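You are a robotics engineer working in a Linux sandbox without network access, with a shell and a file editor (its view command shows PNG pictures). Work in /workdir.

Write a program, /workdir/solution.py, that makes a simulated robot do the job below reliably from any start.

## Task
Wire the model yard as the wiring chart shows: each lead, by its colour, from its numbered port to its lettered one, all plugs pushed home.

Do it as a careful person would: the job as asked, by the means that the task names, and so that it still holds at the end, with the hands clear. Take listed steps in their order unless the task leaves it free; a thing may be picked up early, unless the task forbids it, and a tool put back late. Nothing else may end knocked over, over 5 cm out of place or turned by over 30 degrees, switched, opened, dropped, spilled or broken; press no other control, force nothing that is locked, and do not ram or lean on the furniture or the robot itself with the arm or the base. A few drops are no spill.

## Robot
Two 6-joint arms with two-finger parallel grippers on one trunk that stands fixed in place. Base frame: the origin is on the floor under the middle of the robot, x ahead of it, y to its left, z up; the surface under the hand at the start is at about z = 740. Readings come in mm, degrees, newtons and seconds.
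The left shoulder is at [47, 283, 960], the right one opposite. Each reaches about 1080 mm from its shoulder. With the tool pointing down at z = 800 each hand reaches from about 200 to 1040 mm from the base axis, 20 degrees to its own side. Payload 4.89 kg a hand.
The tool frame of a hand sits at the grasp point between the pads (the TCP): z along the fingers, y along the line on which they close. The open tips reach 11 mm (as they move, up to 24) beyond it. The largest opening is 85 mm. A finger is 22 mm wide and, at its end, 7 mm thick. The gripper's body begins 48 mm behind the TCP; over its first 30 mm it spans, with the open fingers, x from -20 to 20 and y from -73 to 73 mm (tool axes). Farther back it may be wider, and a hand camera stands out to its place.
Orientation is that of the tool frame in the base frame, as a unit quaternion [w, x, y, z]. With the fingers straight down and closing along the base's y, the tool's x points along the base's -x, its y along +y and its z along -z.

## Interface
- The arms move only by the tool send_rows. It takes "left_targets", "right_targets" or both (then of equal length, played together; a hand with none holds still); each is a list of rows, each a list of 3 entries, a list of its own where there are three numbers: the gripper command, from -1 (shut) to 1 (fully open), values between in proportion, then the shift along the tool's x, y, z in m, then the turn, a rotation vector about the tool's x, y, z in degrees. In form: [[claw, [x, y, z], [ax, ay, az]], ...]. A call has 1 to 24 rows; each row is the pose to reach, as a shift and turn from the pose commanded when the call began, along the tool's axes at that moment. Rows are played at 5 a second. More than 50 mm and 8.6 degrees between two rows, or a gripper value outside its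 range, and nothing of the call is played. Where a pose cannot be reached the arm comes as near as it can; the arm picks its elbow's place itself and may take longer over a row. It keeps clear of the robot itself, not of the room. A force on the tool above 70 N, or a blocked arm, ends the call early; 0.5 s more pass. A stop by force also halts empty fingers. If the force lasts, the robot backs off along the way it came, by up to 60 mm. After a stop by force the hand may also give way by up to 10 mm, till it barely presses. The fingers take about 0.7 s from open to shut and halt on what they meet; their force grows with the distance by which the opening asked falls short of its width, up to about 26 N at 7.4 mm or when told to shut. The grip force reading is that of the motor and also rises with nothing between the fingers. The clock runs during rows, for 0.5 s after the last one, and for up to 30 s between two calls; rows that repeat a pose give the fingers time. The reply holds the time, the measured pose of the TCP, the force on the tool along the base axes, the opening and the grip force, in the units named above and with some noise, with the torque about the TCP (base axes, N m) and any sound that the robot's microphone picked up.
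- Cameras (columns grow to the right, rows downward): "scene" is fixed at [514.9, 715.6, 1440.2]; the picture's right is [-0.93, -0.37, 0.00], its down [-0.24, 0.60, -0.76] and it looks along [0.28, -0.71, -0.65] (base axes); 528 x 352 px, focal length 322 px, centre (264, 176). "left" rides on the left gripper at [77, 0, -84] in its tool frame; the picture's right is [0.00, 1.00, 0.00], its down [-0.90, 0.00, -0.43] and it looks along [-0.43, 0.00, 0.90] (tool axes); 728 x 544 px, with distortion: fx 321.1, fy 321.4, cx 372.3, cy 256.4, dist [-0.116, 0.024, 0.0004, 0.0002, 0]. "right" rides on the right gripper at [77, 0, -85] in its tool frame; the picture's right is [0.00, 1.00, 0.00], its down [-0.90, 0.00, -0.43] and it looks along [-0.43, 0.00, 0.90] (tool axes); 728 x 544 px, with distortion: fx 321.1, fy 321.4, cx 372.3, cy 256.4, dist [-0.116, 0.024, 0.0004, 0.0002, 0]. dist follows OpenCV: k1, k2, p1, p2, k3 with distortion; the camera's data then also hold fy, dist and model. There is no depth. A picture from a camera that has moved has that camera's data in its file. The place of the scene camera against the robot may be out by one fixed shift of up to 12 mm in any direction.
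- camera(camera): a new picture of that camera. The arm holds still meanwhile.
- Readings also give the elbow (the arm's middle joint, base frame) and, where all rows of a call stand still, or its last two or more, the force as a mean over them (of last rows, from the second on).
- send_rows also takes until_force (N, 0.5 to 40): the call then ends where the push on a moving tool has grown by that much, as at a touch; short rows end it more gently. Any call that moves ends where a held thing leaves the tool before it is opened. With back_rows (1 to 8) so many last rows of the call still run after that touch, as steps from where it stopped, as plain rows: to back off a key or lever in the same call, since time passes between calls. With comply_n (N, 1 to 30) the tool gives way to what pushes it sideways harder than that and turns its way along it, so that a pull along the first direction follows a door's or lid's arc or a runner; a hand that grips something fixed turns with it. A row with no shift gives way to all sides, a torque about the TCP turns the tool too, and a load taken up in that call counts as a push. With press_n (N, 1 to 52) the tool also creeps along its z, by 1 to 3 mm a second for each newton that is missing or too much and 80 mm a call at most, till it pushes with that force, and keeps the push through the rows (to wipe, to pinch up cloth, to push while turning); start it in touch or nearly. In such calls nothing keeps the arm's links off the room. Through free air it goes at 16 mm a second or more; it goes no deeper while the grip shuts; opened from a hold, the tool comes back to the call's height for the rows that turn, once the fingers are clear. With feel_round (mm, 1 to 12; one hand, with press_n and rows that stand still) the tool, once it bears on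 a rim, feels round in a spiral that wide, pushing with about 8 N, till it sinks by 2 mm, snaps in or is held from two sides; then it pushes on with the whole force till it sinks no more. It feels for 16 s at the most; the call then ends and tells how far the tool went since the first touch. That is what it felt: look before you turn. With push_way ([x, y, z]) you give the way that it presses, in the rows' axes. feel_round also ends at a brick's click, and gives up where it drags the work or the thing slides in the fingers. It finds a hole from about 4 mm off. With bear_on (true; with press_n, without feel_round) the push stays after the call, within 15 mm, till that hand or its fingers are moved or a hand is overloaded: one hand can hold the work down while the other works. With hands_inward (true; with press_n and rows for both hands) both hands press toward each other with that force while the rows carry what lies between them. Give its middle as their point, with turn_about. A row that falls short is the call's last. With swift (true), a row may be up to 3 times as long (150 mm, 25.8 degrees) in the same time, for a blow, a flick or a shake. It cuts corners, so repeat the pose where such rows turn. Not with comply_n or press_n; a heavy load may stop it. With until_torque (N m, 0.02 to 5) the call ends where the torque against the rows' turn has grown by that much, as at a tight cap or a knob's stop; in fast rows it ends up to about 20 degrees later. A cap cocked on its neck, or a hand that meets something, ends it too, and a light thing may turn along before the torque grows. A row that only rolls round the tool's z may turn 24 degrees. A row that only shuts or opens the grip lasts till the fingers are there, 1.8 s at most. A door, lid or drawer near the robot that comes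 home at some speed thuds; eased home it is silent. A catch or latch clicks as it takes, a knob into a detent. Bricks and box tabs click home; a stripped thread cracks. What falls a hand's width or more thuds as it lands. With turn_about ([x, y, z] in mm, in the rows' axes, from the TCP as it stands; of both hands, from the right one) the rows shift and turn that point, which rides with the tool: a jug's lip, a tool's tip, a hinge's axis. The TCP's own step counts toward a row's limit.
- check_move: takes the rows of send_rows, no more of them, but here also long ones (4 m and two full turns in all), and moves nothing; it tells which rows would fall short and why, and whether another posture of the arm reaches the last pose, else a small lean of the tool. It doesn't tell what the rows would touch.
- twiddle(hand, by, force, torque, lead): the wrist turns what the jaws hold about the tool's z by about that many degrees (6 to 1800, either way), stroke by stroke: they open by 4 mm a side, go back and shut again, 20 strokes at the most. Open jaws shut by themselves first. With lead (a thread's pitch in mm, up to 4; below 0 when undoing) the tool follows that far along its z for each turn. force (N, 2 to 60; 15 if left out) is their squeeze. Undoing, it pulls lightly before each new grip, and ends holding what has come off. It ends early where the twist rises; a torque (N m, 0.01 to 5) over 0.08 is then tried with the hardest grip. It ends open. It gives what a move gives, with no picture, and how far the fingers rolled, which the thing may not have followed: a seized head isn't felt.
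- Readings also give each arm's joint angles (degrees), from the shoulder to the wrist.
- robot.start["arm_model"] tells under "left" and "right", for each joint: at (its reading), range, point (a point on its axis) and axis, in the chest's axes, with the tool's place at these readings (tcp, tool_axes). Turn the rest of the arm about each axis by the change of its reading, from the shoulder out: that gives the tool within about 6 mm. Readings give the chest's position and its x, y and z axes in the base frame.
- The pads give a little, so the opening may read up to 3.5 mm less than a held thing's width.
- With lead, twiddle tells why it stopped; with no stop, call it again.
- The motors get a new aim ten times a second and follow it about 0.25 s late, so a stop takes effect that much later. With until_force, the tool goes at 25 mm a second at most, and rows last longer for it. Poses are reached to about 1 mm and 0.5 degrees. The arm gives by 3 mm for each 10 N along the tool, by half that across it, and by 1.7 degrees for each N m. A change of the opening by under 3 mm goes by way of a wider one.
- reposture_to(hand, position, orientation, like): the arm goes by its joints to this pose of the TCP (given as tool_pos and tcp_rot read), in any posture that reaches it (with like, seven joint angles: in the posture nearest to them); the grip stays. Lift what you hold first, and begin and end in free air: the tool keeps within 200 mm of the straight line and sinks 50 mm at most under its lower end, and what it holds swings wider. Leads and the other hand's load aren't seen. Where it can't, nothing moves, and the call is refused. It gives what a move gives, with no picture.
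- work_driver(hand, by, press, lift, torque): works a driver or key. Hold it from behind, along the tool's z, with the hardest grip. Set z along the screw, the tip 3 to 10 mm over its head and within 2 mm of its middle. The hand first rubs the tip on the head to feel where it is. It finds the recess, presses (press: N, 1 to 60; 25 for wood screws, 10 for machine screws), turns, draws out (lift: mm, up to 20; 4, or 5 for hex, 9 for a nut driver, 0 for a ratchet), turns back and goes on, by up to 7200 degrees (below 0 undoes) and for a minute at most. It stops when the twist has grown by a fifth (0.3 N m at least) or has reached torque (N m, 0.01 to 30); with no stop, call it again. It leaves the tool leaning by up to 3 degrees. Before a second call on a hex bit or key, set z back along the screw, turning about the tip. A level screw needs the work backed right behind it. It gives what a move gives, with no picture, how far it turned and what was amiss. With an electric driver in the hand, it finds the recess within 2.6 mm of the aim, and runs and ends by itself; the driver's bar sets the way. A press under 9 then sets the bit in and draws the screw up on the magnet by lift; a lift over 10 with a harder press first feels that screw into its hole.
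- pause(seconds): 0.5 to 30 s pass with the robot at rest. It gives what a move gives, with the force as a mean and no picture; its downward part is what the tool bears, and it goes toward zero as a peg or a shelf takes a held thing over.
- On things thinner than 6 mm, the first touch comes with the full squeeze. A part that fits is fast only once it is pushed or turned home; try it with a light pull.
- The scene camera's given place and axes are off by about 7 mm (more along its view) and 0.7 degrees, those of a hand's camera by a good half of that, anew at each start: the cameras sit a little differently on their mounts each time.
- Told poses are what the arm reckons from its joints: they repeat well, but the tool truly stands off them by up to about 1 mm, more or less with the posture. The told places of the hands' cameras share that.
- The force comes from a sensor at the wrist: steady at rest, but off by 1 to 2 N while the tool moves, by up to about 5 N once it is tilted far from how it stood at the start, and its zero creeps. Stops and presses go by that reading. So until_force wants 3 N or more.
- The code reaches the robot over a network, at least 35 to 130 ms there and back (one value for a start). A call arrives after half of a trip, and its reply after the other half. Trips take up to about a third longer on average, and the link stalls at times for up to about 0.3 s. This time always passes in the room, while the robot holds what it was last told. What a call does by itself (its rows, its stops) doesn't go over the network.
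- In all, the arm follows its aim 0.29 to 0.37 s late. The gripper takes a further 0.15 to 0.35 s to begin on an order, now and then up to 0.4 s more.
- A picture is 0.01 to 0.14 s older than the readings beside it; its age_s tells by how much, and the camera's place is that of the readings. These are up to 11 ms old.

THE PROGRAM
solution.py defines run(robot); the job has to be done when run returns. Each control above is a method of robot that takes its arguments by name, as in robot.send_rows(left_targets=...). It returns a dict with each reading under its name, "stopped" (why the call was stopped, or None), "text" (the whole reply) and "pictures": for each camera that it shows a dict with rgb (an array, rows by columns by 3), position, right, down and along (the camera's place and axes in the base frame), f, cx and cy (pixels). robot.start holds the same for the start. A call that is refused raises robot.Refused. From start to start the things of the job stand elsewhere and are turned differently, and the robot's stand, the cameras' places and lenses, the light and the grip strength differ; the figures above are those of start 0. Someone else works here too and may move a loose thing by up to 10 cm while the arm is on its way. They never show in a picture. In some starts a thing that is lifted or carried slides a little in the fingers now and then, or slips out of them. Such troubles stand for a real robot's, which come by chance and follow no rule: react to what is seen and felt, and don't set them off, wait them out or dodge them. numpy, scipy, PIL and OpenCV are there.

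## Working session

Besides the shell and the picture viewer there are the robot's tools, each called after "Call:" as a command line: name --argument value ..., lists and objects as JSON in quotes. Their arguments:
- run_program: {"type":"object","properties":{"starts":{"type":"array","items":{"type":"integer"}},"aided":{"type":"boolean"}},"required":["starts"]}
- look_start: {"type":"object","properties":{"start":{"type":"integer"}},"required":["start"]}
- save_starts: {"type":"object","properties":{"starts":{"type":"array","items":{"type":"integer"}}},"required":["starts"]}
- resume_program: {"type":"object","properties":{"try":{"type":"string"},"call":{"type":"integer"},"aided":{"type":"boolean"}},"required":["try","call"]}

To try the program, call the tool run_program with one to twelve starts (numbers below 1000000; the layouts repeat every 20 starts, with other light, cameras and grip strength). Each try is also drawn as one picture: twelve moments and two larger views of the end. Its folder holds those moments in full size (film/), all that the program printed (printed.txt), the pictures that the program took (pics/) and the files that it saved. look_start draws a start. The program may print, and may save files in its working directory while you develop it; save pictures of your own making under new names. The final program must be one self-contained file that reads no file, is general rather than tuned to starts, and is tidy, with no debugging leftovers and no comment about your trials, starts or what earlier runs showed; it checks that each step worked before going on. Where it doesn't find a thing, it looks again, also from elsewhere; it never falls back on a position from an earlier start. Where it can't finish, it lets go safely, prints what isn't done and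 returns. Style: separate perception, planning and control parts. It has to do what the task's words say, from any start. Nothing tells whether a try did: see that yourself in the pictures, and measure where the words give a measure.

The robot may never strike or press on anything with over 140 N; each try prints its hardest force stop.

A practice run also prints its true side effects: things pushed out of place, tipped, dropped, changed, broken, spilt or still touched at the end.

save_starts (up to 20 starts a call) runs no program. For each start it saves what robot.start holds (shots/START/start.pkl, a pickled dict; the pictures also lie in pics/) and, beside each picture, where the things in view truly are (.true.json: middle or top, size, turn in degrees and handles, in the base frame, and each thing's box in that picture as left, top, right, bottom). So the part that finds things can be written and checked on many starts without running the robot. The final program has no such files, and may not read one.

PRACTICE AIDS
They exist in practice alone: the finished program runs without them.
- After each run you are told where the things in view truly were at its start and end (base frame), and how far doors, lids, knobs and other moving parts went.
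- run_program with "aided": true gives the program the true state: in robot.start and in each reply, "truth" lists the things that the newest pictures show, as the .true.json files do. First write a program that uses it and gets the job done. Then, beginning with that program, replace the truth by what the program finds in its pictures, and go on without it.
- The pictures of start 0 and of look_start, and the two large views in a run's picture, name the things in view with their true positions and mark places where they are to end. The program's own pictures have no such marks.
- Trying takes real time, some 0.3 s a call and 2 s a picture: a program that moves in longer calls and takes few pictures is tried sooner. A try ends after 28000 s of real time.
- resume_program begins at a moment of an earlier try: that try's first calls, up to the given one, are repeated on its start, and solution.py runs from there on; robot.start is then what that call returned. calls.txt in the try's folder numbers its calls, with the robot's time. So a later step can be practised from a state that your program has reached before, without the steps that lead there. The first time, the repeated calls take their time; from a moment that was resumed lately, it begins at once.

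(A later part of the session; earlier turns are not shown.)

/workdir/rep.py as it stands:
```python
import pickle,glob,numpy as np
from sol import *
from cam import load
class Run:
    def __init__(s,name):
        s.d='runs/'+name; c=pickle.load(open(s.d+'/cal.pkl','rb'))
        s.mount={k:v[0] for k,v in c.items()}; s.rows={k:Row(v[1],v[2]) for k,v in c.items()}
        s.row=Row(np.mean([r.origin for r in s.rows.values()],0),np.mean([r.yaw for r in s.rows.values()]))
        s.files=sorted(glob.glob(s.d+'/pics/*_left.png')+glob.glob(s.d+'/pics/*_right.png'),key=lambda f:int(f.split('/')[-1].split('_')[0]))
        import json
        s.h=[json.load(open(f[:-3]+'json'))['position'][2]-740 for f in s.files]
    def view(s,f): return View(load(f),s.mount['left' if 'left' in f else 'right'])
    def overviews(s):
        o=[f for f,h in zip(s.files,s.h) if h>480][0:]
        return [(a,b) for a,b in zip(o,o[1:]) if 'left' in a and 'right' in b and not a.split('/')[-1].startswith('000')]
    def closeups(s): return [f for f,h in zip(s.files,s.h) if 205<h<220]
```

Call:
run_program --starts '[640,642,644,646,648,650,652,654,656,658]'

```text
start 640: the program ran to its end; ended at 1110 s after 579 calls; force stops 0; side effects: none; picture: runs/032_start640/film.png
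truly, at the start (base frame, mm): red lead middle [543.0, -116.0, 743.0]; red plug middle [662.0, -69.0, 747.0], turned -81.0 degrees; red plug middle [671.0, -123.0, 747.0], turned -81.0 degrees; blue lead middle [563.0, 377.0, 743.0]; blue plug middle [691.0, 380.0, 747.0], turned -101.0 degrees; blue plug middle [681.0, 327.0, 747.0], turned -101.0 degrees; yellow lead middle [587.0, -269.0, 744.0]; yellow plug middle [709.0, -310.0, 747.0], turned -121.0 degrees; yellow plug middle [681.0, -356.0, 747.0], turned -121.0 degrees; green lead middle [622.0, 173.0, 743.0]; green plug middle [747.0, 147.0, 747.0], turned -114.0 degrees; green plug middle [725.0, 97.0, 747.0], turned -114.0 degrees; white lead middle [576.0, -280.0, 744.0]; white plug middle [679.0, -200.0, 747.0], turned -69.0 degrees; white plug middle [699.0, -253.0, 747.0], turned -67.0 degrees; purple lead middle [626.0, 282.0, 743.0]
truly, at the end (base frame, mm): red lead middle [657.0, 189.0, 753.0]; red plug middle [776.0, 260.0, 774.0], turned -90.0 degrees; red plug middle [776.0, 108.0, 774.0], turned -90.0 degrees; blue lead middle [665.0, 180.0, 759.0]; blue plug middle [776.0, 300.0, 774.0], turned -64.0 degrees; blue plug middle [776.0, 72.0, 774.0], turned -90.0 degrees; yellow lead middle [658.0, 112.0, 750.0]; yellow plug middle [776.0, 180.0, 774.0], turned -90.0 degrees; yellow plug middle [776.0, 36.0, 774.0], turned -90.0 degrees; green lead middle [665.0, 112.0, 752.0]; green plug middle [776.0, 220.0, 774.0], turned -90.0 degrees; green plug middle [776.0, 0.0, 774.0], turned -90.0 degrees; white lead middle [662.0, -128.0, 753.0]; white plug middle [776.0, -230.0, 774.0], turned 90.0 degrees; white plug middle [776.0, -36.0, 774.0], turned 90.0 degrees; purple lead middle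 [657.0, -150.0, 758.0]
all leads are wired

start 642: the program ran to its end; ended at 1042 s after 549 calls; force stops 0; side effects: none; picture: runs/032_start642/film.png
truly, at the start (base frame, mm): red lead middle [670.0, -159.0, 744.0]; red plug middle [798.0, -171.0, 747.0], turned -106.0 degrees; red plug middle [781.0, -222.0, 747.0], turned -108.0 degrees; blue lead middle [655.0, 170.0, 743.0]; blue plug middle [760.0, 243.0, 747.0], turned -67.0 degrees; blue plug middle [781.0, 193.0, 747.0], turned -67.0 degrees; yellow lead middle [761.0, -417.0, 743.0]; yellow plug middle [886.0, -447.0, 747.0], turned -116.0 degrees; yellow plug middle [862.0, -496.0, 747.0], turned -116.0 degrees; green lead middle [666.0, 61.0, 743.0]; green plug middle [792.0, 46.0, 747.0], turned -120.0 degrees; green plug middle [776.0, -7.0, 747.0], turned -110.0 degrees; white lead middle [727.0, -261.0, 743.0]; white plug middle [858.0, -237.0, 747.0], turned -104.0 degrees; white plug middle [845.0, -289.0, 747.0], turned -104.0 degrees; purple lead middle [743.0, 79.0, 743.0]
truly, at the end (base frame, mm): red lead middle [758.0, 77.0, 752.0]; red plug middle [876.0, 160.0, 775.0], turned -90.0 degrees; red plug middle [876.0, 8.0, 774.0], turned -90.0 degrees; blue lead middle [766.0, 84.0, 752.0]; blue plug middle [876.0, 200.0, 774.0], turned -90.0 degrees; blue plug middle [876.0, -28.0, 774.0], turned -90.0 degrees; yellow lead middle [757.0, 1.0, 754.0]; yellow plug middle [876.0, 80.0, 774.0], turned -90.0 degrees; yellow plug middle [876.0, -64.0, 774.0], turned -90.0 degrees; green lead middle [765.0, 13.0, 751.0]; green plug middle [876.0, 120.0, 774.0], turned -90.0 degrees; green plug middle [876.0, -100.0, 774.0], turned -90.0 degrees; white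 lead middle [763.0, -250.0, 753.0]; white plug middle [876.0, -136.0, 774.0], turned -89.0 degrees; white plug middle [876.0, -330.0, 774.0], turned -90.0 degrees; purple lead middle [756.0, -240.0, 753.0]
all leads are wired

start 644: the program ran to its end; ended at 983 s after 523 calls; force stops 0; side effects: none; picture: runs/032_start644/film.png
truly, at the start (base frame, mm): red lead middle [645.0, -151.0, 743.0]; red plug middle [772.0, -133.0, 747.0], turned -94.0 degrees; red plug middle [769.0, -186.0, 747.0], turned -94.0 degrees; blue lead middle [617.0, 234.0, 743.0]; blue plug middle [710.0, 320.0, 747.0], turned -57.0 degrees; blue plug middle [739.0, 276.0, 747.0], turned -57.0 degrees; yellow lead middle [672.0, -410.0, 743.0]; yellow plug middle [798.0, -383.0, 747.0], turned -90.0 degrees; yellow plug middle [798.0, -437.0, 747.0], turned -90.0 degrees; green lead middle [647.0, 121.0, 745.0]; green plug middle [773.0, 96.0, 747.0], turned -114.0 degrees; green plug middle [751.0, 47.0, 747.0], turned -113.0 degrees; white lead middle [586.0, -293.0, 743.0]; white plug middle [698.0, -229.0, 747.0], turned -72.0 degrees; white plug middle [714.0, -281.0, 747.0], turned -72.0 degrees; purple lead middle [614.0, 129.0, 743.0]
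truly, at the end (base frame, mm): red lead middle [707.0, 143.0, 757.0]; red plug middle [826.0, 210.0, 774.0], turned -90.0 degrees; red plug middle [826.0, 58.0, 774.0], turned 134.0 degrees; blue lead middle [716.0, 135.0, 752.0]; blue plug middle [826.0, 250.0, 774.0], turned -90.0 degrees; blue plug middle [826.0, 22.0, 774.0], turned -90.0 degrees; yellow lead middle [706.0, 51.0, 755.0]; yellow plug middle [826.0, 130.0, 774.0], turned -90.0 degrees; yellow plug middle [826.0, -14.0, 774.0], turned -90.0 degrees; green lead middle [714.0, 58.0, 754.0]; green plug middle [826.0, 170.0, 774.0], turned -90.0 degrees; green plug middle [826.0, -50.0, 774.0], turned -90.0 degrees; white lead middle [712.0, -181.0, 751.0]; white plug middle [826.0, -86.0, 774.0], turned -89.0 degrees; white plug middle [826.0, -280.0, 774.0], turned -90.0 degrees; purple lead middle [707.0, -190.0, 753.0]
all leads are wired

start 646: the program ran to its end; ended at 995 s after 504 calls; force stops 0; side effects: none; picture: runs/032_start646/film.png
truly, at the start (base frame, mm): red lead middle [596.0, -189.0, 743.0]; red plug middle [722.0, -171.0, 747.0], turned -94.0 degrees; red plug middle [718.0, -225.0, 747.0], turned -94.0 degrees; blue lead middle [527.0, 135.0, 743.0]; blue plug middle [650.0, 171.0, 747.0], turned -86.0 degrees; blue plug middle [654.0, 117.0, 747.0], turned -86.0 degrees; yellow lead middle [684.0, -386.0, 743.0]; yellow plug middle [810.0, -414.0, 747.0], turned -114.0 degrees; yellow plug middle [787.0, -463.0, 747.0], turned -114.0 degrees; green lead middle [563.0, -10.0, 743.0]; green plug middle [688.0, 21.0, 747.0], turned -88.0 degrees; green plug middle [690.0, -33.0, 747.0], turned -88.0 degrees; white lead middle [500.0,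 -228.0, 743.0]; white plug middle [627.0, -210.0, 747.0], turned -94.0 degrees; white plug middle [623.0, -264.0, 747.0], turned -94.0 degrees; purple lead middle [605.0, 74.0, 746.0]
truly, at the end (base frame, mm): red lead middle [657.0, 91.0, 755.0]; red plug middle [776.0, 160.0, 774.0], turned -90.0 degrees; red plug middle [776.0, 8.0, 774.0], turned -90.0 degrees; blue lead middle [667.0, 75.0, 753.0]; blue plug middle [776.0, 200.0, 774.0], turned -90.0 degrees; blue plug middle [776.0, -28.0, 774.0], turned -90.0 degrees; yellow lead middle [656.0, 2.0, 754.0]; yellow plug middle [776.0, 80.0, 774.0], turned -90.0 degrees; yellow plug middle [776.0, -64.0, 774.0], turned -90.0 degrees; green lead middle [692.0, 15.0, 757.0]; green plug middle [776.0, 120.0, 774.0], turned -90.0 degrees; green plug middle [776.0, -100.0, 774.0], turned -90.0 degrees; white lead middle [661.0, -237.0, 752.0]; white plug middle [776.0, -136.0, 774.0], turned -90.0 degrees; white plug middle [776.0, -330.0, 774.0], turned -90.0 degrees; purple lead middle [657.0, -235.0, 757.0]
all leads are wired

start 648: the program ran to its end; ended at 1187 s after 627 calls; force stops 0; side effects: none; picture: runs/032_start648/film.png
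truly, at the start (base frame, mm): red lead middle [607.0, -30.0, 743.0]; red plug middle [727.0, -70.0, 747.0], turned -117.0 degrees; red plug middle [702.0, -118.0, 747.0], turned -117.0 degrees; blue lead middle [529.0, 253.0, 743.0]; blue plug middle [634.0, 321.0, 747.0], turned -71.0 degrees; blue plug middle [656.0, 273.0, 747.0], turned -76.0 degrees; yellow lead middle [502.0, -270.0, 743.0]; yellow plug middle [629.0, -291.0, 747.0], turned -111.0 degrees; yellow plug middle [609.0, -341.0, 747.0], turned -111.0 degrees; green lead middle [611.0, 85.0, 743.0]; green plug middle [726.0, 142.0, 747.0], turned -76.0 degrees; green plug middle [740.0, 90.0, 747.0], turned -76.0 degrees; white lead middle [593.0, -203.0, 743.0]; white plug middle [720.0, -188.0, 747.0], turned -95.0 degrees; white plug middle [715.0, -241.0, 747.0], turned -95.0 degrees; purple lead middle [595.0, 235.0, 743.0]
truly, at the end (base frame, mm): red lead middle [657.0, 190.0, 753.0]; red plug middle [776.0, 260.0, 774.0], turned -90.0 degrees; red plug middle [776.0, 108.0, 774.0], turned -90.0 degrees; blue lead middle [667.0, 184.0, 750.0]; blue plug middle [776.0, 300.0, 774.0], turned -90.0 degrees; blue plug middle [776.0, 72.0, 774.0], turned -90.0 degrees; yellow lead middle [657.0, 102.0, 753.0]; yellow plug middle [776.0, 180.0, 774.0], turned -90.0 degrees; yellow plug middle [776.0, 36.0, 774.0], turned -90.0 degrees; green lead middle [666.0, 100.0, 756.0]; green plug middle [776.0, 220.0, 774.0], turned -90.0 degrees; green plug middle [776.0, 0.0, 774.0], turned -64.0 degrees; white lead middle [661.0, -137.0, 752.0]; white plug middle [776.0, -36.0, 774.0], turned -90.0 degrees; white plug middle [776.0, -230.0, 774.0], turned -90.0 degrees; purple lead middle [655.0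, -138.0, 754.0]
all leads are wired

start 650: the program ran to its end; ended at 925 s after 486 calls; force stops 0; side effects: none; picture: runs/032_start650/film.png
truly, at the start (base frame, mm): red lead middle [492.0, -237.0, 744.0]; red plug middle [597.0, -189.0, 747.0], turned -89.0 degrees; red plug middle [631.0, -238.0, 747.0], turned -85.0 degrees; blue lead middle [443.0, 209.0, 743.0]; blue plug middle [565.0, 246.0, 747.0], turned -85.0 degrees; blue plug middle [570.0, 192.0, 747.0], turned -85.0 degrees; yellow lead middle [524.0, -452.0, 743.0]; yellow plug middle [631.0, -381.0, 747.0], turned -68.0 degrees; yellow plug middle [651.0, -431.0, 747.0], turned -68.0 degrees; green lead middle [493.0, 45.0, 743.0]; green plug middle [620.0, 25.0, 747.0], turned -111.0 degrees; green plug middle [601.0, -26.0, 747.0], turned -111.0 degrees; white lead middle [492.0, -273.0, 743.0]; white plug middle [620.0, -284.0, 747.0], turned -99.0 degrees; white plug middle [606.0, -331.0, 747.0], turned -106.0 degrees; purple lead middle [556.0, 140.0, 743.0]
truly, at the end (base frame, mm): red lead middle [608.0, 91.0, 753.0]; red plug middle [726.0, 160.0, 774.0], turned -90.0 degrees; red plug middle [726.0, 8.0, 774.0], turned -90.0 degrees; blue lead middle [615.0, 82.0, 756.0]; blue plug middle [726.0, 200.0, 774.0], turned -90.0 degrees; blue plug middle [726.0, -28.0, 774.0], turned -90.0 degrees; yellow lead middle [606.0, 13.0, 753.0]; yellow plug middle [726.0, 80.0, 774.0], turned -90.0 degrees; yellow plug middle [726.0, -64.0, 774.0], turned -90.0 degrees; green lead middle [614.0, 10.0, 752.0]; green plug middle [726.0, 120.0, 774.0], turned -90.0 degrees; green plug middle [726.0, -100.0, 774.0], turned -90.0 degrees; white lead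 middle [612.0, -231.0, 751.0]; white plug middle [726.0, -136.0, 774.0], turned -90.0 degrees; white plug middle [726.0, -330.0, 774.0], turned -90.0 degrees; purple lead middle [605.0, -237.0, 754.0]
all leads are wired

start 652: the program ran to its end; ended at 1205 s after 589 calls; force stops 0; side effects: none; picture: runs/032_start652/film.png
truly, at the start (base frame, mm): red lead middle [579.0, -28.0, 744.0]; red plug middle [706.0, -15.0, 747.0], turned -98.0 degrees; red plug middle [698.0, -68.0, 747.0], turned -98.0 degrees; blue lead middle [602.0, 402.0, 743.0]; blue plug middle [730.0, 393.0, 747.0], turned -106.0 degrees; blue plug middle [714.0, 341.0, 747.0], turned -106.0 degrees; yellow lead middle [599.0, -327.0, 743.0]; yellow plug middle [715.0, -273.0, 747.0], turned -77.0 degrees; yellow plug middle [727.0, -326.0, 747.0], turned -77.0 degrees; green lead middle [569.0, 122.0, 743.0]; green plug middle [686.0, 174.0, 747.0], turned -78.0 degrees; green plug middle [697.0, 121.0, 747.0], turned -78.0 degrees; white lead middle [499.0, -96.0, 743.0]; white plug middle [621.0, -56.0, 747.0], turned -84.0 degrees; white plug middle [627.0, -109.0, 747.0], turned -84.0 degrees; purple lead middle [545.0, 252.0, 743.0]
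truly, at the end (base frame, mm): red lead middle [661.0, 256.0, 757.0]; red plug middle [776.0, 310.0, 774.0], turned -90.0 degrees; red plug middle [776.0, 158.0, 774.0], turned 146.0 degrees; blue lead middle [666.0, 235.0, 751.0]; blue plug middle [776.0, 350.0, 774.0], turned -90.0 degrees; blue plug middle [776.0, 122.0, 774.0], turned -90.0 degrees; yellow lead middle [662.0, 134.0, 770.0]; yellow plug middle [776.0, 230.0, 774.0], turned 90.0 degrees; yellow plug middle [776.0, 86.0, 774.0], turned -90.0 degrees; green lead middle [664.0, 159.0, 753.0]; green plug middle [776.0, 270.0, 774.0], turned -90.0 degrees; green plug middle [776.0, 50.0, 774.0], turned -90.0 degrees; white lead middle [662.0, -87.0, 751.0]; white plug middle [776.0, 14.0, 774.0], turned -90.0 degrees; white plug middle [776.0, -180.0, 774.0], turned -90.0 degrees; purple lead middle [655.0, -74.0, 754.0]
the plug for port 1 has slipped
all leads are wired

start 654: the program ran to its end; ended at 1075 s after 569 calls; force stops 0; side effects: none; picture: runs/032_start654/film.png
truly, at the start (base frame, mm): red lead middle [573.0, -27.0, 743.0]; red plug middle [712.0, -6.0, 747.0], turned -95.0 degrees; red plug middle [683.0, -58.0, 747.0], turned -86.0 degrees; blue lead middle [647.0, 392.0, 743.0]; blue plug middle [765.0, 442.0, 747.0], turned -79.0 degrees; blue plug middle [776.0, 389.0, 747.0], turned -79.0 degrees; yellow lead middle [697.0, -263.0, 743.0]; yellow plug middle [825.0, -252.0, 747.0], turned -97.0 degrees; yellow plug middle [818.0, -305.0, 747.0], turned -97.0 degrees; green lead middle [642.0, 216.0, 743.0]; green plug middle [764.0, 179.0, 747.0], turned -116.0 degrees; green plug middle [740.0, 131.0, 747.0], turned -120.0 degrees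; white lead middle [597.0, -104.0, 743.0]; white plug middle [722.0, -130.0, 747.0], turned -113.0 degrees; white plug middle [701.0, -179.0, 747.0], turned -114.0 degrees; purple lead middle [623.0, 309.0, 743.0]
truly, at the end (base frame, mm): red lead middle [708.0, 239.0, 755.0]; red plug middle [826.0, 310.0, 774.0], turned -89.0 degrees; red plug middle [826.0, 158.0, 774.0], turned -90.0 degrees; blue lead middle [716.0, 234.0, 752.0]; blue plug middle [826.0, 350.0, 774.0], turned -89.0 degrees; blue plug middle [826.0, 122.0, 774.0], turned -90.0 degrees; yellow lead middle [708.0, 161.0, 750.0]; yellow plug middle [826.0, 230.0, 774.0], turned -90.0 degrees; yellow plug middle [826.0, 86.0, 774.0], turned -90.0 degrees; green lead middle [715.0, 170.0, 756.0]; green plug middle [826.0, 270.0, 774.0], turned -90.0 degrees; green plug middle [826.0, 50.0, 774.0], turned 138.0 degrees; white lead middle [713.0, -70.0, 753.0]; white plug middle [826.0, 14.0, 774.0], turned -90.0 degrees; white plug middle [826.0, -180.0, 774.0], turned -125.0 degrees; purple lead middle [706.0, -97.0, 760.0]
all leads are wired

start 656: the program ran to its end; ended at 1061 s after 546 calls; force stops 0; side effects: none; picture: runs/032_start656/film.png
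truly, at the start (base frame, mm): red lead middle [496.0, -167.0, 743.0]; red plug middle [610.0, -105.0, 747.0], turned -78.0 degrees; red plug middle [621.0, -159.0, 747.0], turned -75.0 degrees; blue lead middle [533.0, 304.0, 743.0]; blue plug middle [657.0, 336.0, 747.0], turned -88.0 degrees; blue plug middle [659.0, 282.0, 747.0], turned -88.0 degrees; yellow lead middle [480.0, -344.0, 743.0]; yellow plug middle [582.0, -267.0, 747.0], turned -65.0 degrees; yellow plug middle [605.0, -316.0, 747.0], turned -65.0 degrees; green lead middle [575.0, 87.0, 743.0]; green plug middle [702.0, 69.0, 747.0], turned -110.0 degrees; green plug middle [684.0, 18.0, 747.0], turned -112.0 degrees; white lead middle [568.0, -245.0, 743.0]; white plug middle [694.0, -205.0, 747.0], turned -92.0 degrees; white plug middle [691.0, -259.0, 747.0], turned -92.0 degrees; purple lead middle [510.0, 179.0, 743.0]
truly, at the end (base frame, mm): red lead middle [608.0, 126.0, 755.0]; red plug middle [726.0, 210.0, 774.0], turned -90.0 degrees; red plug middle [726.0, 58.0, 774.0], turned -90.0 degrees; blue lead middle [616.0, 134.0, 753.0]; blue plug middle [726.0, 250.0, 774.0], turned -90.0 degrees; blue plug middle [726.0, 22.0, 774.0], turned -90.0 degrees; yellow lead middle [606.0, 51.0, 753.0]; yellow plug middle [726.0, 130.0, 774.0], turned -90.0 degrees; yellow plug middle [726.0, -14.0, 774.0], turned -90.0 degrees; green lead middle [615.0, 59.0, 751.0]; green plug middle [726.0, 170.0, 774.0], turned -90.0 degrees; green plug middle [726.0, -50.0, 774.0], turned -90.0 degrees; white lead middle [612.0, -194.0, 752.0]; white plug middle [726.0, -86.0, 774.0], turned -90.0 degrees; white plug middle [726.0, -280.0, 774.0], turned -90.0 degrees; purple lead middle [606.0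, -193.0, 754.0]
all leads are wired

start 658: the program ran to its end; ended at 1192 s after 624 calls; force stops 0; side effects: none; picture: runs/032_start658/film.png
truly, at the start (base frame, mm): red lead middle [558.0, -95.0, 743.0]; red plug middle [654.0, -10.0, 747.0], turned -61.0 degrees; red plug middle [680.0, -57.0, 747.0], turned -62.0 degrees; blue lead middle [596.0, 425.0, 743.0]; blue plug middle [725.0, 413.0, 747.0], turned -111.0 degrees; blue plug middle [705.0, 362.0, 747.0], turned -111.0 degrees; yellow lead middle [511.0, -266.0, 743.0]; yellow plug middle [637.0, -240.0, 747.0], turned -90.0 degrees; yellow plug middle [637.0, -294.0, 747.0], turned -90.0 degrees; green lead middle [608.0, 151.0, 743.0]; green plug middle [735.0, 179.0, 747.0], turned -93.0 degrees; green plug middle [733.0, 125.0, 747.0], turned -92.0 degrees; white lead middle [625.0, -111.0, 743.0]; white plug middle [744.0, -63.0, 747.0], turned -79.0 degrees; white plug middle [754.0, -116.0, 747.0], turned -79.0 degrees; purple lead middle [512.0, 230.0, 743.0]
truly, at the end (base frame, mm): red lead middle [658.0, 233.0, 752.0]; red plug middle [776.0, 310.0, 774.0], turned -90.0 degrees; red plug middle [776.0, 158.0, 774.0], turned -90.0 degrees; blue lead middle [665.0, 227.0, 759.0]; blue plug middle [776.0, 350.0, 774.0], turned -72.0 degrees; blue plug middle [776.0, 122.0, 774.0], turned -90.0 degrees; yellow lead middle [669.0, 191.0, 751.0]; yellow plug middle [776.0, 230.0, 774.0], turned -90.0 degrees; yellow plug middle [776.0, 86.0, 774.0], turned -90.0 degrees; green lead middle [699.0, 186.0, 766.0]; green plug middle [776.0, 270.0, 774.0], turned -37.0 degrees; green plug middle [776.0, 50.0, 774.0], turned 90.0 degrees; white lead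 middle [662.0, -80.0, 750.0]; white plug middle [776.0, 14.0, 774.0], turned -90.0 degrees; white plug middle [776.0, -180.0, 774.0], turned -90.0 degrees; purple lead middle [656.0, -93.0, 754.0]
all leads are wired
```

```bash
cd /workdir && md5sum solution.py sol.py && cat depth.py && cat ends.py && python depth.py 032 && python ends.py 032
```

```text
24bb2a604d81deb4433099c0885d267f  solution.py
24bb2a604d81deb4433099c0885d267f  sol.py
"""rebuilds cal.pkl from a run's survey pictures and measures how far the right-hand plugs stand out: depth.py NNN"""
import sys,glob,json,pickle,os,numpy as np
from sol import *
from cam import load
from rep import Run
col={'5':'white','6':'purple','7':'orange','E':'purple','F':'white','G':'orange'}
for d in sorted(sum((glob.glob(f'runs/{n}_start*') for n in sys.argv[1:]),[])):
    if not os.path.exists(d+'/cal.pkl'):
        F=sorted([f for f in glob.glob(d+'/pics/*_left.png')+glob.glob(d+'/pics/*_right.png') if not f.split('/')[-1].startswith('000')],key=lambda f:int(f.split('/')[-1].split('_')[0]))
        row=find_row([View(load(f)) for f in F[:2]]); c={}
        for s,fs in(('left',F[2:8]),('right',F[8:14])):
            m,r,_=calibrate([load(f) for f in fs],row); c[s]=(m,r.origin,r.yaw)
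        pickle.dump(c,open(d+'/cal.pkl','wb'))
    R=Run(d[5:]); f=[f for f,h in zip(R.files,R.h) if 278<h<292 and 'right' in f][-1]; row=R.rows['right']
    m=TableMap([R.view(f)],row,outs=(0,150),alongs=(-340,340),height=PORT_HEIGHT+7)
    res=[]
    for p,c in col.items():
        outs=np.arange(10,50,0.5)
        w=m.patch(m.evidence[c],row.port(p),row.yaw,-outs,np.arange(-10,11)).sum(1)
        res.append(f'{p}:{outs[np.nonzero(w>0.8*np.median(w[4:24]))[0].max()]:.1f}')
    print(d[5:],' '.join(res),flush=True)
"""last close views of the right-hand ports, and how deep each final press went"""
import sys,glob,re
from mont import mont
from rep import *
ims=[];labs=[]
for d in sorted(sum((glob.glob(f'runs/{n}_start*') for n in sys.argv[1:]),[])):
    im=cv2.imread(d+'/film.png'); ims.append(im[730:860,930:1200]); labs.append(d[5:])
mont(ims,'v/a.png',4,1.5,labels=labs)
032_start640 5:27.5 6:27.5 7:28.5 E:28.5 F:29.0 G:28.5
032_start642 5:28.0 6:28.0 7:28.5 E:28.5 F:28.5 G:28.5
032_start644 5:27.5 6:27.5 7:28.5 E:28.5 F:29.0 G:28.5
032_start646 5:27.5 6:28.5 7:27.5 E:28.5 F:28.5 G:28.5
032_start648 5:27.0 6:27.5 7:28.0 E:28.0 F:28.0 G:28.0
032_start650 5:28.0 6:28.0 7:28.0 E:28.5 F:29.0 G:28.5
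032_start652 5:27.5 6:27.0 7:28.0 E:28.0 F:28.0 G:28.5
032_start654 5:27.0 6:27.0 7:27.5 E:28.0 F:27.5 G:28.0
032_start656 5:27.0 6:27.0 7:27.0 E:27.5 F:27.0 G:28.0
032_start658 5:27.5 6:28.0 7:28.5 E:28.5 F:28.5 G:28.5
```

View /workdir/v/a.png

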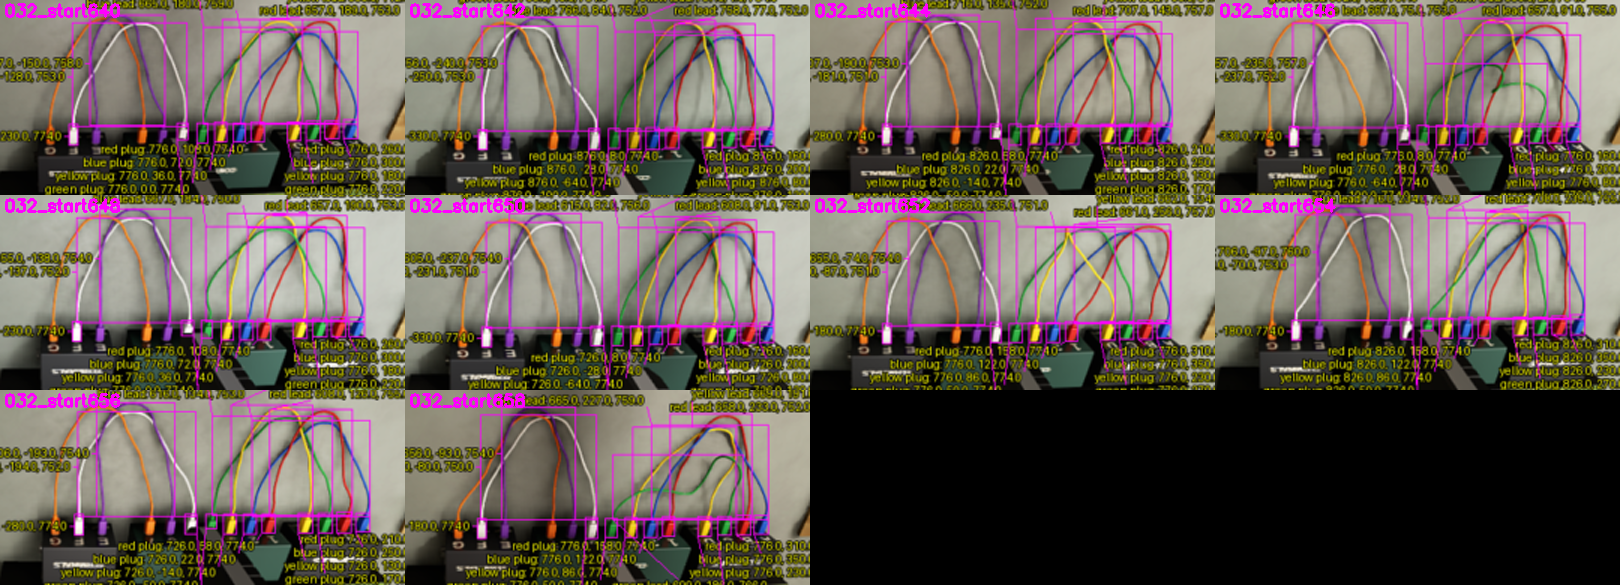

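```bash
cd /workdir && wc solution.py && cat runs/032_start652/printed.txt && ls runs/032_start652
```

```text
 1472  8229 72088 solution.py
the plug for port 1 has slipped
all leads are wired
cal.pkl
calls.txt
film
film.png
pics
printed.txt
solution.py
```

Call:
run_program --starts '[641,643,645,647,649,651,653,655,657,659]' --aided false

```text
start 641: the program ran to its end; ended at 1085 s after 554 calls; force stops 0; side effects: none; picture: runs/033_start641/film.png
truly, at the start (base frame, mm): red lead middle [513.0, -148.0, 743.0]; red plug middle [620.0, -78.0, 747.0], turned -69.0 degrees; red plug middle [639.0, -128.0, 747.0], turned -72.0 degrees; blue lead middle [470.0, 246.0, 743.0]; blue plug middle [596.0, 270.0, 747.0], turned -91.0 degrees; blue plug middle [595.0, 216.0, 747.0], turned -91.0 degrees; yellow lead middle [543.0, -308.0, 743.0]; yellow plug middle [667.0, -276.0, 747.0], turned -87.0 degrees; yellow plug middle [670.0, -330.0, 747.0], turned -87.0 degrees; green lead middle [477.0, -7.0, 743.0]; green plug middle [590.0, 55.0, 747.0], turned -74.0 degrees; green plug middle [605.0, 3.0, 747.0], turned -74.0 degrees; white lead middle [482.0, -206.0, 744.0]; white plug middle [598.0, -177.0, 747.0], turned -90.0 degrees; white plug middle [616.0, -227.0, 747.0], turned -90.0 degrees; purple lead middle [569.0, 245.0, 747.0]
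truly, at the end (base frame, mm): red lead middle [607.0, 192.0, 755.0]; red plug middle [726.0, 260.0, 774.0], turned -90.0 degrees; red plug middle [726.0, 108.0, 774.0], turned -90.0 degrees; blue lead middle [617.0, 188.0, 751.0]; blue plug middle [726.0, 300.0, 774.0], turned -90.0 degrees; blue plug middle [726.0, 72.0, 774.0], turned -90.0 degrees; yellow lead middle [608.0, 124.0, 757.0]; yellow plug middle [726.0, 180.0, 774.0], turned -90.0 degrees; yellow plug middle [726.0, 36.0, 774.0], turned 144.0 degrees; green lead middle [614.0, 108.0, 752.0]; green plug middle [726.0, 220.0, 774.0], turned -90.0 degrees; green plug middle [726.0, 0.0, 774.0], turned -90.0 degrees; white lead middle [612.0, -149.0, 757.0]; white plug middle [726.0, -36.0, 774.0], turned 100.0 degrees; white plug middle [726.0, -230.0, 774.0], turned -90.0 degrees; purple lead middle [608.0, -119.0, 752.0]
all leads are wired

start 643: the program ran to its end; ended at 975 s after 508 calls; force stops 0; side effects: none; picture: runs/033_start643/film.png
truly, at the start (base frame, mm): red lead middle [672.0, -148.0, 743.0]; red plug middle [799.0, -130.0, 747.0], turned -94.0 degrees; red plug middle [795.0, -184.0, 747.0], turned -94.0 degrees; blue lead middle [652.0, 245.0, 743.0]; blue plug middle [789.0, 278.0, 747.0], turned -77.0 degrees; blue plug middle [758.0, 228.0, 747.0], turned -73.0 degrees; yellow lead middle [805.0, -352.0, 743.0]; yellow plug middle [929.0, -396.0, 747.0], turned -129.0 degrees; yellow plug middle [895.0, -439.0, 747.0], turned -129.0 degrees; green lead middle [640.0, 28.0, 743.0]; green plug middle [757.0, 80.0, 747.0], turned -78.0 degrees; green plug middle [768.0, 27.0, 747.0], turned -78.0 degrees; white lead middle [643.0, -271.0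, 743.0]; white plug middle [765.0, -233.0, 747.0], turned -85.0 degrees; white plug middle [770.0, -286.0, 747.0], turned -85.0 degrees; purple lead middle [641.0, 145.0, 743.0]
truly, at the end (base frame, mm): red lead middle [762.0, 151.0, 769.0]; red plug middle [876.0, 210.0, 774.0], turned -90.0 degrees; red plug middle [876.0, 58.0, 774.0], turned 90.0 degrees; blue lead middle [766.0, 133.0, 753.0]; blue plug middle [876.0, 250.0, 774.0], turned -90.0 degrees; blue plug middle [876.0, 22.0, 774.0], turned -90.0 degrees; yellow lead middle [758.0, 49.0, 758.0]; yellow plug middle [876.0, 130.0, 774.0], turned 90.0 degrees; yellow plug middle [876.0, -14.0, 774.0], turned -90.0 degrees; green lead middle [765.0, 61.0, 751.0]; green plug middle [876.0, 170.0, 774.0], turned -90.0 degrees; green plug middle [876.0, -50.0, 774.0], turned -90.0 degrees; white lead middle [762.0, -182.0, 751.0]; white plug middle [876.0, -86.0, 774.0], turned -90.0 degrees; white plug middle [876.0, -280.0, 774.0], turned -90.0 degrees; purple lead middle [755.0, -187.0, 754.0]
all leads are wired

start 645: the program ran to its end; ended at 981 s after 484 calls; force stops 0; side effects: none; picture: runs/033_start645/film.png
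truly, at the start (base frame, mm): red lead middle [672.0, -67.0, 743.0]; red plug middle [795.0, -72.0, 747.0], turned -100.0 degrees; red plug middle [791.0, -125.0, 747.0], turned -110.0 degrees; blue lead middle [680.0, 415.0, 748.0]; blue plug middle [805.0, 396.0, 747.0], turned -114.0 degrees; blue plug middle [784.0, 347.0, 747.0], turned -114.0 degrees; yellow lead middle [549.0, -308.0, 743.0]; yellow plug middle [673.0, -278.0, 747.0], turned -88.0 degrees; yellow plug middle [675.0, -332.0, 747.0], turned -88.0 degrees; green lead middle [607.0, 54.0, 743.0]; green plug middle [720.0, 119.0, 747.0], turned -70.0 degrees; green plug middle [731.0, 72.0, 747.0], turned -70.0 degrees; white lead middle [646.0, -156.0, 743.0]; white plug middle [766.0, -202.0, 747.0], turned -123.0 degrees; white plug middle [736.0, -247.0, 747.0], turned -123.0 degrees; purple lead middle [657.0, 267.0, 743.0]
truly, at the end (base frame, mm): red lead middle [708.0, 190.0, 751.0]; red plug middle [826.0, 260.0, 774.0], turned -90.0 degrees; red plug middle [826.0, 108.0, 774.0], turned -90.0 degrees; blue lead middle [716.0, 180.0, 757.0]; blue plug middle [826.0, 300.0, 774.0], turned -90.0 degrees; blue plug middle [826.0, 72.0, 774.0], turned -90.0 degrees; yellow lead middle [707.0, 100.0, 754.0]; yellow plug middle [826.0, 180.0, 774.0], turned -90.0 degrees; yellow plug middle [826.0, 36.0, 774.0], turned -90.0 degrees; green lead middle [715.0, 107.0, 751.0]; green plug middle [826.0, 220.0, 774.0], turned -90.0 degrees; green plug middle [826.0, 0.0, 774.0], turned -90.0 degrees; white lead middle [712.0, -144.0, 759.0]; white plug middle [826.0, -36.0, 774.0], turned 90.0 degrees; white plug middle [826.0, -230.0, 774.0], turned -90.0 degrees; purple lead middle [704.0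, -133.0, 759.0]
all leads are wired

start 647: the program ran to its end; ended at 1165 s after 580 calls; force stops 0; side effects: none; picture: runs/033_start647/film.png
truly, at the start (base frame, mm): red lead middle [469.0, 47.0, 743.0]; red plug middle [596.0, 35.0, 747.0], turned -95.0 degrees; red plug middle [584.0, 0.0, 747.0], turned -106.0 degrees; blue lead middle [479.0, 437.0, 743.0]; blue plug middle [605.0, 407.0, 747.0], turned -119.0 degrees; blue plug middle [579.0, 360.0, 747.0], turned -119.0 degrees; yellow lead middle [639.0, -247.0, 743.0]; yellow plug middle [760.0, -289.0, 747.0], turned -121.0 degrees; yellow plug middle [733.0, -335.0, 747.0], turned -121.0 degrees; green lead middle [566.0, 117.0, 743.0]; green plug middle [680.0, 179.0, 747.0], turned -73.0 degrees; green plug middle [694.0, 127.0, 747.0], turned -74.0 degrees; white lead middle [513.0, -183.0, 743.0]; white plug middle [624.0, -118.0, 747.0], turned -70.0 degrees; white plug middle [640.0, -169.0, 747.0], turned -70.0 degrees; purple lead middle [532.0, 272.0, 743.0]
truly, at the end (base frame, mm): red lead middle [620.0, 237.0, 766.0]; red plug middle [726.0, 310.0, 774.0], turned -90.0 degrees; red plug middle [726.0, 158.0, 774.0], turned -83.0 degrees; blue lead middle [617.0, 225.0, 762.0]; blue plug middle [726.0, 350.0, 774.0], turned 90.0 degrees; blue plug middle [726.0, 122.0, 774.0], turned -90.0 degrees; yellow lead middle [606.0, 155.0, 756.0]; yellow plug middle [726.0, 230.0, 774.0], turned -91.0 degrees; yellow plug middle [726.0, 86.0, 774.0], turned -91.0 degrees; green lead middle [614.0, 161.0, 755.0]; green plug middle [726.0, 270.0, 774.0], turned -91.0 degrees; green plug middle [726.0, 50.0, 774.0], turned -90.0 degrees; white lead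 middle [611.0, -90.0, 753.0]; white plug middle [726.0, 14.0, 774.0], turned -90.0 degrees; white plug middle [726.0, -180.0, 774.0], turned -90.0 degrees; purple lead middle [612.0, -54.0, 763.0]
all leads are wired

start 649: the program ran to its end; ended at 977 s after 519 calls; force stops 0; side effects: none; picture: runs/033_start649/film.png
truly, at the start (base frame, mm): red lead middle [654.0, -80.0, 743.0]; red plug middle [771.0, -133.0, 747.0], turned -125.0 degrees; red plug middle [739.0, -176.0, 747.0], turned -124.0 degrees; blue lead middle [682.0, 230.0, 743.0]; blue plug middle [766.0, 326.0, 747.0], turned -53.0 degrees; blue plug middle [799.0, 283.0, 747.0], turned -53.0 degrees; yellow lead middle [608.0, -409.0, 743.0]; yellow plug middle [727.0, -360.0, 747.0], turned -80.0 degrees; yellow plug middle [737.0, -413.0, 747.0], turned -80.0 degrees; green lead middle [575.0, -35.0, 743.0]; green plug middle [694.0, 15.0, 747.0], turned -79.0 degrees; green plug middle [703.0, -39.0, 747.0], turned -79.0 degrees; white lead middle [623.0, -275.0, 743.0]; white plug middle [749.0, -248.0, 747.0], turned -90.0 degrees; white plug middle [749.0, -302.0, 747.0], turned -90.0 degrees; purple lead middle [602.0, 189.0, 743.0]
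truly, at the end (base frame, mm): red lead middle [708.0, 144.0, 753.0]; red plug middle [826.0, 210.0, 774.0], turned -90.0 degrees; red plug middle [826.0, 58.0, 774.0], turned -90.0 degrees; blue lead middle [718.0, 139.0, 753.0]; blue plug middle [826.0, 250.0, 774.0], turned -57.0 degrees; blue plug middle [826.0, 22.0, 774.0], turned -90.0 degrees; yellow lead middle [707.0, 50.0, 752.0]; yellow plug middle [826.0, 130.0, 774.0], turned -90.0 degrees; yellow plug middle [826.0, -14.0, 774.0], turned -90.0 degrees; green lead middle [715.0, 58.0, 752.0]; green plug middle [826.0, 170.0, 774.0], turned -90.0 degrees; green plug middle [826.0, -49.0, 774.0], turned -91.0 degrees; white lead middle [711.0, -182.0, 752.0]; white plug middle [826.0, -86.0, 774.0], turned -90.0 degrees; white plug middle [826.0, -280.0, 774.0], turned -90.0 degrees; purple lead middle [706.0, -172.0, 753.0]
all leads are wired

start 651: the program ran to its end; ended at 1004 s after 522 calls; force stops 0; side effects: none; picture: runs/033_start651/film.png
truly, at the start (base frame, mm): red lead middle [618.0, -110.0, 743.0]; red plug middle [742.0, -137.0, 747.0], turned -110.0 degrees; red plug middle [722.0, -186.0, 747.0], turned -116.0 degrees; blue lead middle [677.0, 318.0, 743.0]; blue plug middle [800.0, 353.0, 747.0], turned -86.0 degrees; blue plug middle [804.0, 299.0, 747.0], turned -86.0 degrees; yellow lead middle [680.0, -316.0, 743.0]; yellow plug middle [799.0, -367.0, 747.0], turned -126.0 degrees; yellow plug middle [767.0, -411.0, 747.0], turned -124.0 degrees; green lead middle [668.0, 83.0, 743.0]; green plug middle [797.0, 79.0, 747.0], turned -104.0 degrees; green plug middle [784.0, 27.0, 747.0], turned -104.0 degrees; white lead middle [617.0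, -284.0, 744.0]; white plug middle [735.0, -241.0, 747.0], turned -86.0 degrees; white plug middle [748.0, -296.0, 747.0], turned -85.0 degrees; purple lead middle [629.0, 194.0, 743.0]
truly, at the end (base frame, mm): red lead middle [707.0, 140.0, 754.0]; red plug middle [826.0, 210.0, 774.0], turned -90.0 degrees; red plug middle [826.0, 58.0, 774.0], turned -90.0 degrees; blue lead middle [715.0, 133.0, 755.0]; blue plug middle [826.0, 250.0, 774.0], turned -1.0 degrees; blue plug middle [826.0, 22.0, 774.0], turned -90.0 degrees; yellow lead middle [707.0, 54.0, 752.0]; yellow plug middle [826.0, 130.0, 774.0], turned -90.0 degrees; yellow plug middle [826.0, -14.0, 774.0], turned -90.0 degrees; green lead middle [714.0, 59.0, 752.0]; green plug middle [826.0, 170.0, 774.0], turned -90.0 degrees; green plug middle [826.0, -50.0, 774.0], turned -90.0 degrees; white lead middle [712.0, -189.0, 755.0]; white plug middle [826.0, -86.0, 774.0], turned -90.0 degrees; white plug middle [826.0, -280.0, 774.0], turned -90.0 degrees; purple lead middle [706.0, -185.0, 753.0]
all leads are wired

start 653: the program ran to its end; ended at 1045 s after 547 calls; force stops 0; side effects: none; picture: runs/033_start653/film.png
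truly, at the start (base frame, mm): red lead middle [588.0, -89.0, 743.0]; red plug middle [715.0, -91.0, 747.0], turned -101.0 degrees; red plug middle [704.0, -144.0, 747.0], turned -102.0 degrees; blue lead middle [521.0, 195.0, 743.0]; blue plug middle [649.0, 207.0, 747.0], turned -97.0 degrees; blue plug middle [642.0, 153.0, 747.0], turned -97.0 degrees; yellow lead middle [684.0, -411.0, 743.0]; yellow plug middle [784.0, -331.0, 747.0], turned -64.0 degrees; yellow plug middle [808.0, -380.0, 747.0], turned -64.0 degrees; green lead middle [624.0, 140.0, 743.0]; green plug middle [752.0, 134.0, 747.0], turned -105.0 degrees; green plug middle [739.0, 82.0, 747.0], turned -105.0 degrees; white lead middle [615.0, -209.0, 743.0]; white plug middle [741.0, -184.0, 747.0], turned -91.0 degrees; white plug middle [740.0, -238.0, 747.0], turned -91.0 degrees; purple lead middle [589.0, 227.0, 747.0]
truly, at the end (base frame, mm): red lead middle [717.0, 169.0, 755.0]; red plug middle [776.0, 108.0, 774.0], turned -90.0 degrees; red plug middle [776.0, 260.0, 774.0], turned -90.0 degrees; blue lead middle [666.0, 185.0, 752.0]; blue plug middle [776.0, 300.0, 774.0], turned -90.0 degrees; blue plug middle [776.0, 72.0, 774.0], turned -90.0 degrees; yellow lead middle [657.0, 100.0, 754.0]; yellow plug middle [776.0, 180.0, 774.0], turned -90.0 degrees; yellow plug middle [776.0, 36.0, 774.0], turned -90.0 degrees; green lead middle [667.0, 110.0, 750.0]; green plug middle [776.0, 220.0, 774.0], turned -90.0 degrees; green plug middle [776.0, 0.0, 774.0], turned -90.0 degrees; white lead middle [661.0, -131.0, 752.0]; white plug middle [776.0, -36.0, 774.0], turned -90.0 degrees; white plug middle [776.0, -230.0, 774.0], turned -90.0 degrees; purple lead middle [655.0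, -132.0, 755.0]
all leads are wired

start 655: the program ran to its end; ended at 1018 s after 548 calls; force stops 0; side effects: none; picture: runs/033_start655/film.png
truly, at the start (base frame, mm): red lead middle [667.0, -110.0, 743.0]; red plug middle [779.0, -45.0, 747.0], turned -70.0 degrees; red plug middle [793.0, -97.0, 747.0], turned -74.0 degrees; blue lead middle [633.0, 334.0, 743.0]; blue plug middle [742.0, 401.0, 747.0], turned -71.0 degrees; blue plug middle [760.0, 350.0, 747.0], turned -71.0 degrees; yellow lead middle [799.0, -375.0, 743.0]; yellow plug middle [889.0, -282.0, 747.0], turned -56.0 degrees; yellow plug middle [919.0, -327.0, 747.0], turned -56.0 degrees; green lead middle [678.0, 177.0, 743.0]; green plug middle [805.0, 194.0, 747.0], turned -95.0 degrees; green plug middle [801.0, 140.0, 747.0], turned -95.0 degrees; white lead middle [630.0, -211.0, 743.0]; white plug middle [743.0, -161.0, 747.0], turned -75.0 degrees; white plug middle [760.0, -203.0, 747.0], turned -85.0 degrees; purple lead middle [692.0, 264.0, 743.0]
truly, at the end (base frame, mm): red lead middle [757.0, 239.0, 754.0]; red plug middle [876.0, 310.0, 774.0], turned -90.0 degrees; red plug middle [876.0, 158.0, 774.0], turned -90.0 degrees; blue lead middle [766.0, 234.0, 752.0]; blue plug middle [876.0, 350.0, 774.0], turned -90.0 degrees; blue plug middle [876.0, 122.0, 774.0], turned -90.0 degrees; yellow lead middle [757.0, 150.0, 755.0]; yellow plug middle [876.0, 230.0, 774.0], turned -90.0 degrees; yellow plug middle [876.0, 86.0, 774.0], turned -90.0 degrees; green lead middle [765.0, 160.0, 751.0]; green plug middle [876.0, 270.0, 774.0], turned -90.0 degrees; green plug middle [876.0, 50.0, 774.0], turned -90.0 degrees; white lead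 middle [761.0, -82.0, 753.0]; white plug middle [876.0, 14.0, 774.0], turned -90.0 degrees; white plug middle [876.0, -180.0, 774.0], turned -90.0 degrees; purple lead middle [756.0, -73.0, 754.0]
the orange plug is hemmed in
all leads are wired

start 657: the program ran to its end; ended at 1202 s after 594 calls; force stops 0; side effects: none; picture: runs/033_start657/film.png
truly, at the start (base frame, mm): red lead middle [526.0, -115.0, 743.0]; red plug middle [630.0, -57.0, 747.0], turned -87.0 degrees; red plug middle [661.0, -105.0, 747.0], turned -72.0 degrees; blue lead middle [610.0, 268.0, 745.0]; blue plug middle [710.0, 346.0, 747.0], turned -67.0 degrees; blue plug middle [736.0, 298.0, 747.0], turned -59.0 degrees; yellow lead middle [665.0, -395.0, 743.0]; yellow plug middle [774.0, -327.0, 747.0], turned -70.0 degrees; yellow plug middle [793.0, -378.0, 747.0], turned -70.0 degrees; green lead middle [539.0, 41.0, 744.0]; green plug middle [665.0, 63.0, 747.0], turned -92.0 degrees; green plug middle [664.0, 9.0, 747.0], turned -95.0 degrees; white lead middle [537.0, -170.0, 744.0]; white plug middle [664.0, -193.0, 747.0], turned -108.0 degrees; white plug middle [644.0, -242.0, 747.0], turned -115.0 degrees; purple lead middle [603.0, 254.0, 743.0]
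truly, at the end (base frame, mm): red lead middle [658.0, 180.0, 751.0]; red plug middle [776.0, 260.0, 774.0], turned -90.0 degrees; red plug middle [776.0, 108.0, 774.0], turned -90.0 degrees; blue lead middle [667.0, 190.0, 752.0]; blue plug middle [776.0, 300.0, 774.0], turned -90.0 degrees; blue plug middle [776.0, 72.0, 774.0], turned -90.0 degrees; yellow lead middle [656.0, 113.0, 754.0]; yellow plug middle [776.0, 180.0, 774.0], turned -90.0 degrees; yellow plug middle [776.0, 36.0, 774.0], turned -90.0 degrees; green lead middle [676.0, 112.0, 753.0]; green plug middle [776.0, 0.0, 774.0], turned -90.0 degrees; green plug middle [776.0, 220.0, 774.0], turned -90.0 degrees; white lead middle [661.0, -135.0, 751.0]; white plug middle [776.0, -36.0, 774.0], turned -90.0 degrees; white plug middle [776.0, -230.0, 774.0], turned -90.0 degrees; purple lead middle [657.0, -113.0, 757.0]
all leads are wired

start 659: the program ran to its end; ended at 1008 s after 514 calls; force stops 0; side effects: none; picture: runs/033_start659/film.png
truly, at the start (base frame, mm): red lead middle [507.0, -53.0, 745.0]; red plug middle [636.0, -42.0, 747.0], turned -95.0 degrees; red plug middle [628.0, -95.0, 747.0], turned -97.0 degrees; blue lead middle [459.0, 424.0, 743.0]; blue plug middle [580.0, 383.0, 747.0], turned -121.0 degrees; blue plug middle [553.0, 336.0, 747.0], turned -121.0 degrees; yellow lead middle [554.0, -339.0, 743.0]; yellow plug middle [674.0, -293.0, 747.0], turned -81.0 degrees; yellow plug middle [683.0, -346.0, 747.0], turned -81.0 degrees; green lead middle [534.0, 129.0, 743.0]; green plug middle [653.0, 178.0, 747.0], turned -80.0 degrees; green plug middle [663.0, 125.0, 747.0], turned -80.0 degrees; white lead middle [579.0, -95.0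, 743.0]; white plug middle [706.0, -109.0, 747.0], turned -108.0 degrees; white plug middle [689.0, -160.0, 747.0], turned -108.0 degrees; purple lead middle [481.0, 206.0, 743.0]
truly, at the end (base frame, mm): red lead middle [607.0, 238.0, 753.0]; red plug middle [726.0, 310.0, 774.0], turned -90.0 degrees; red plug middle [726.0, 158.0, 774.0], turned -90.0 degrees; blue lead middle [616.0, 234.0, 751.0]; blue plug middle [726.0, 350.0, 774.0], turned -90.0 degrees; blue plug middle [726.0, 122.0, 774.0], turned -90.0 degrees; yellow lead middle [606.0, 164.0, 755.0]; yellow plug middle [726.0, 230.0, 774.0], turned -90.0 degrees; yellow plug middle [726.0, 86.0, 774.0], turned -90.0 degrees; green lead middle [615.0, 157.0, 752.0]; green plug middle [726.0, 270.0, 774.0], turned -90.0 degrees; green plug middle [726.0, 50.0, 774.0], turned -90.0 degrees; white lead middle [611.0, -86.0, 752.0]; white plug middle [726.0, 14.0, 774.0], turned -90.0 degrees; white plug middle [726.0, -180.0, 774.0], turned -90.0 degrees; purple lead middle [606.0, -92.0, 754.0]
all leads are wired
```

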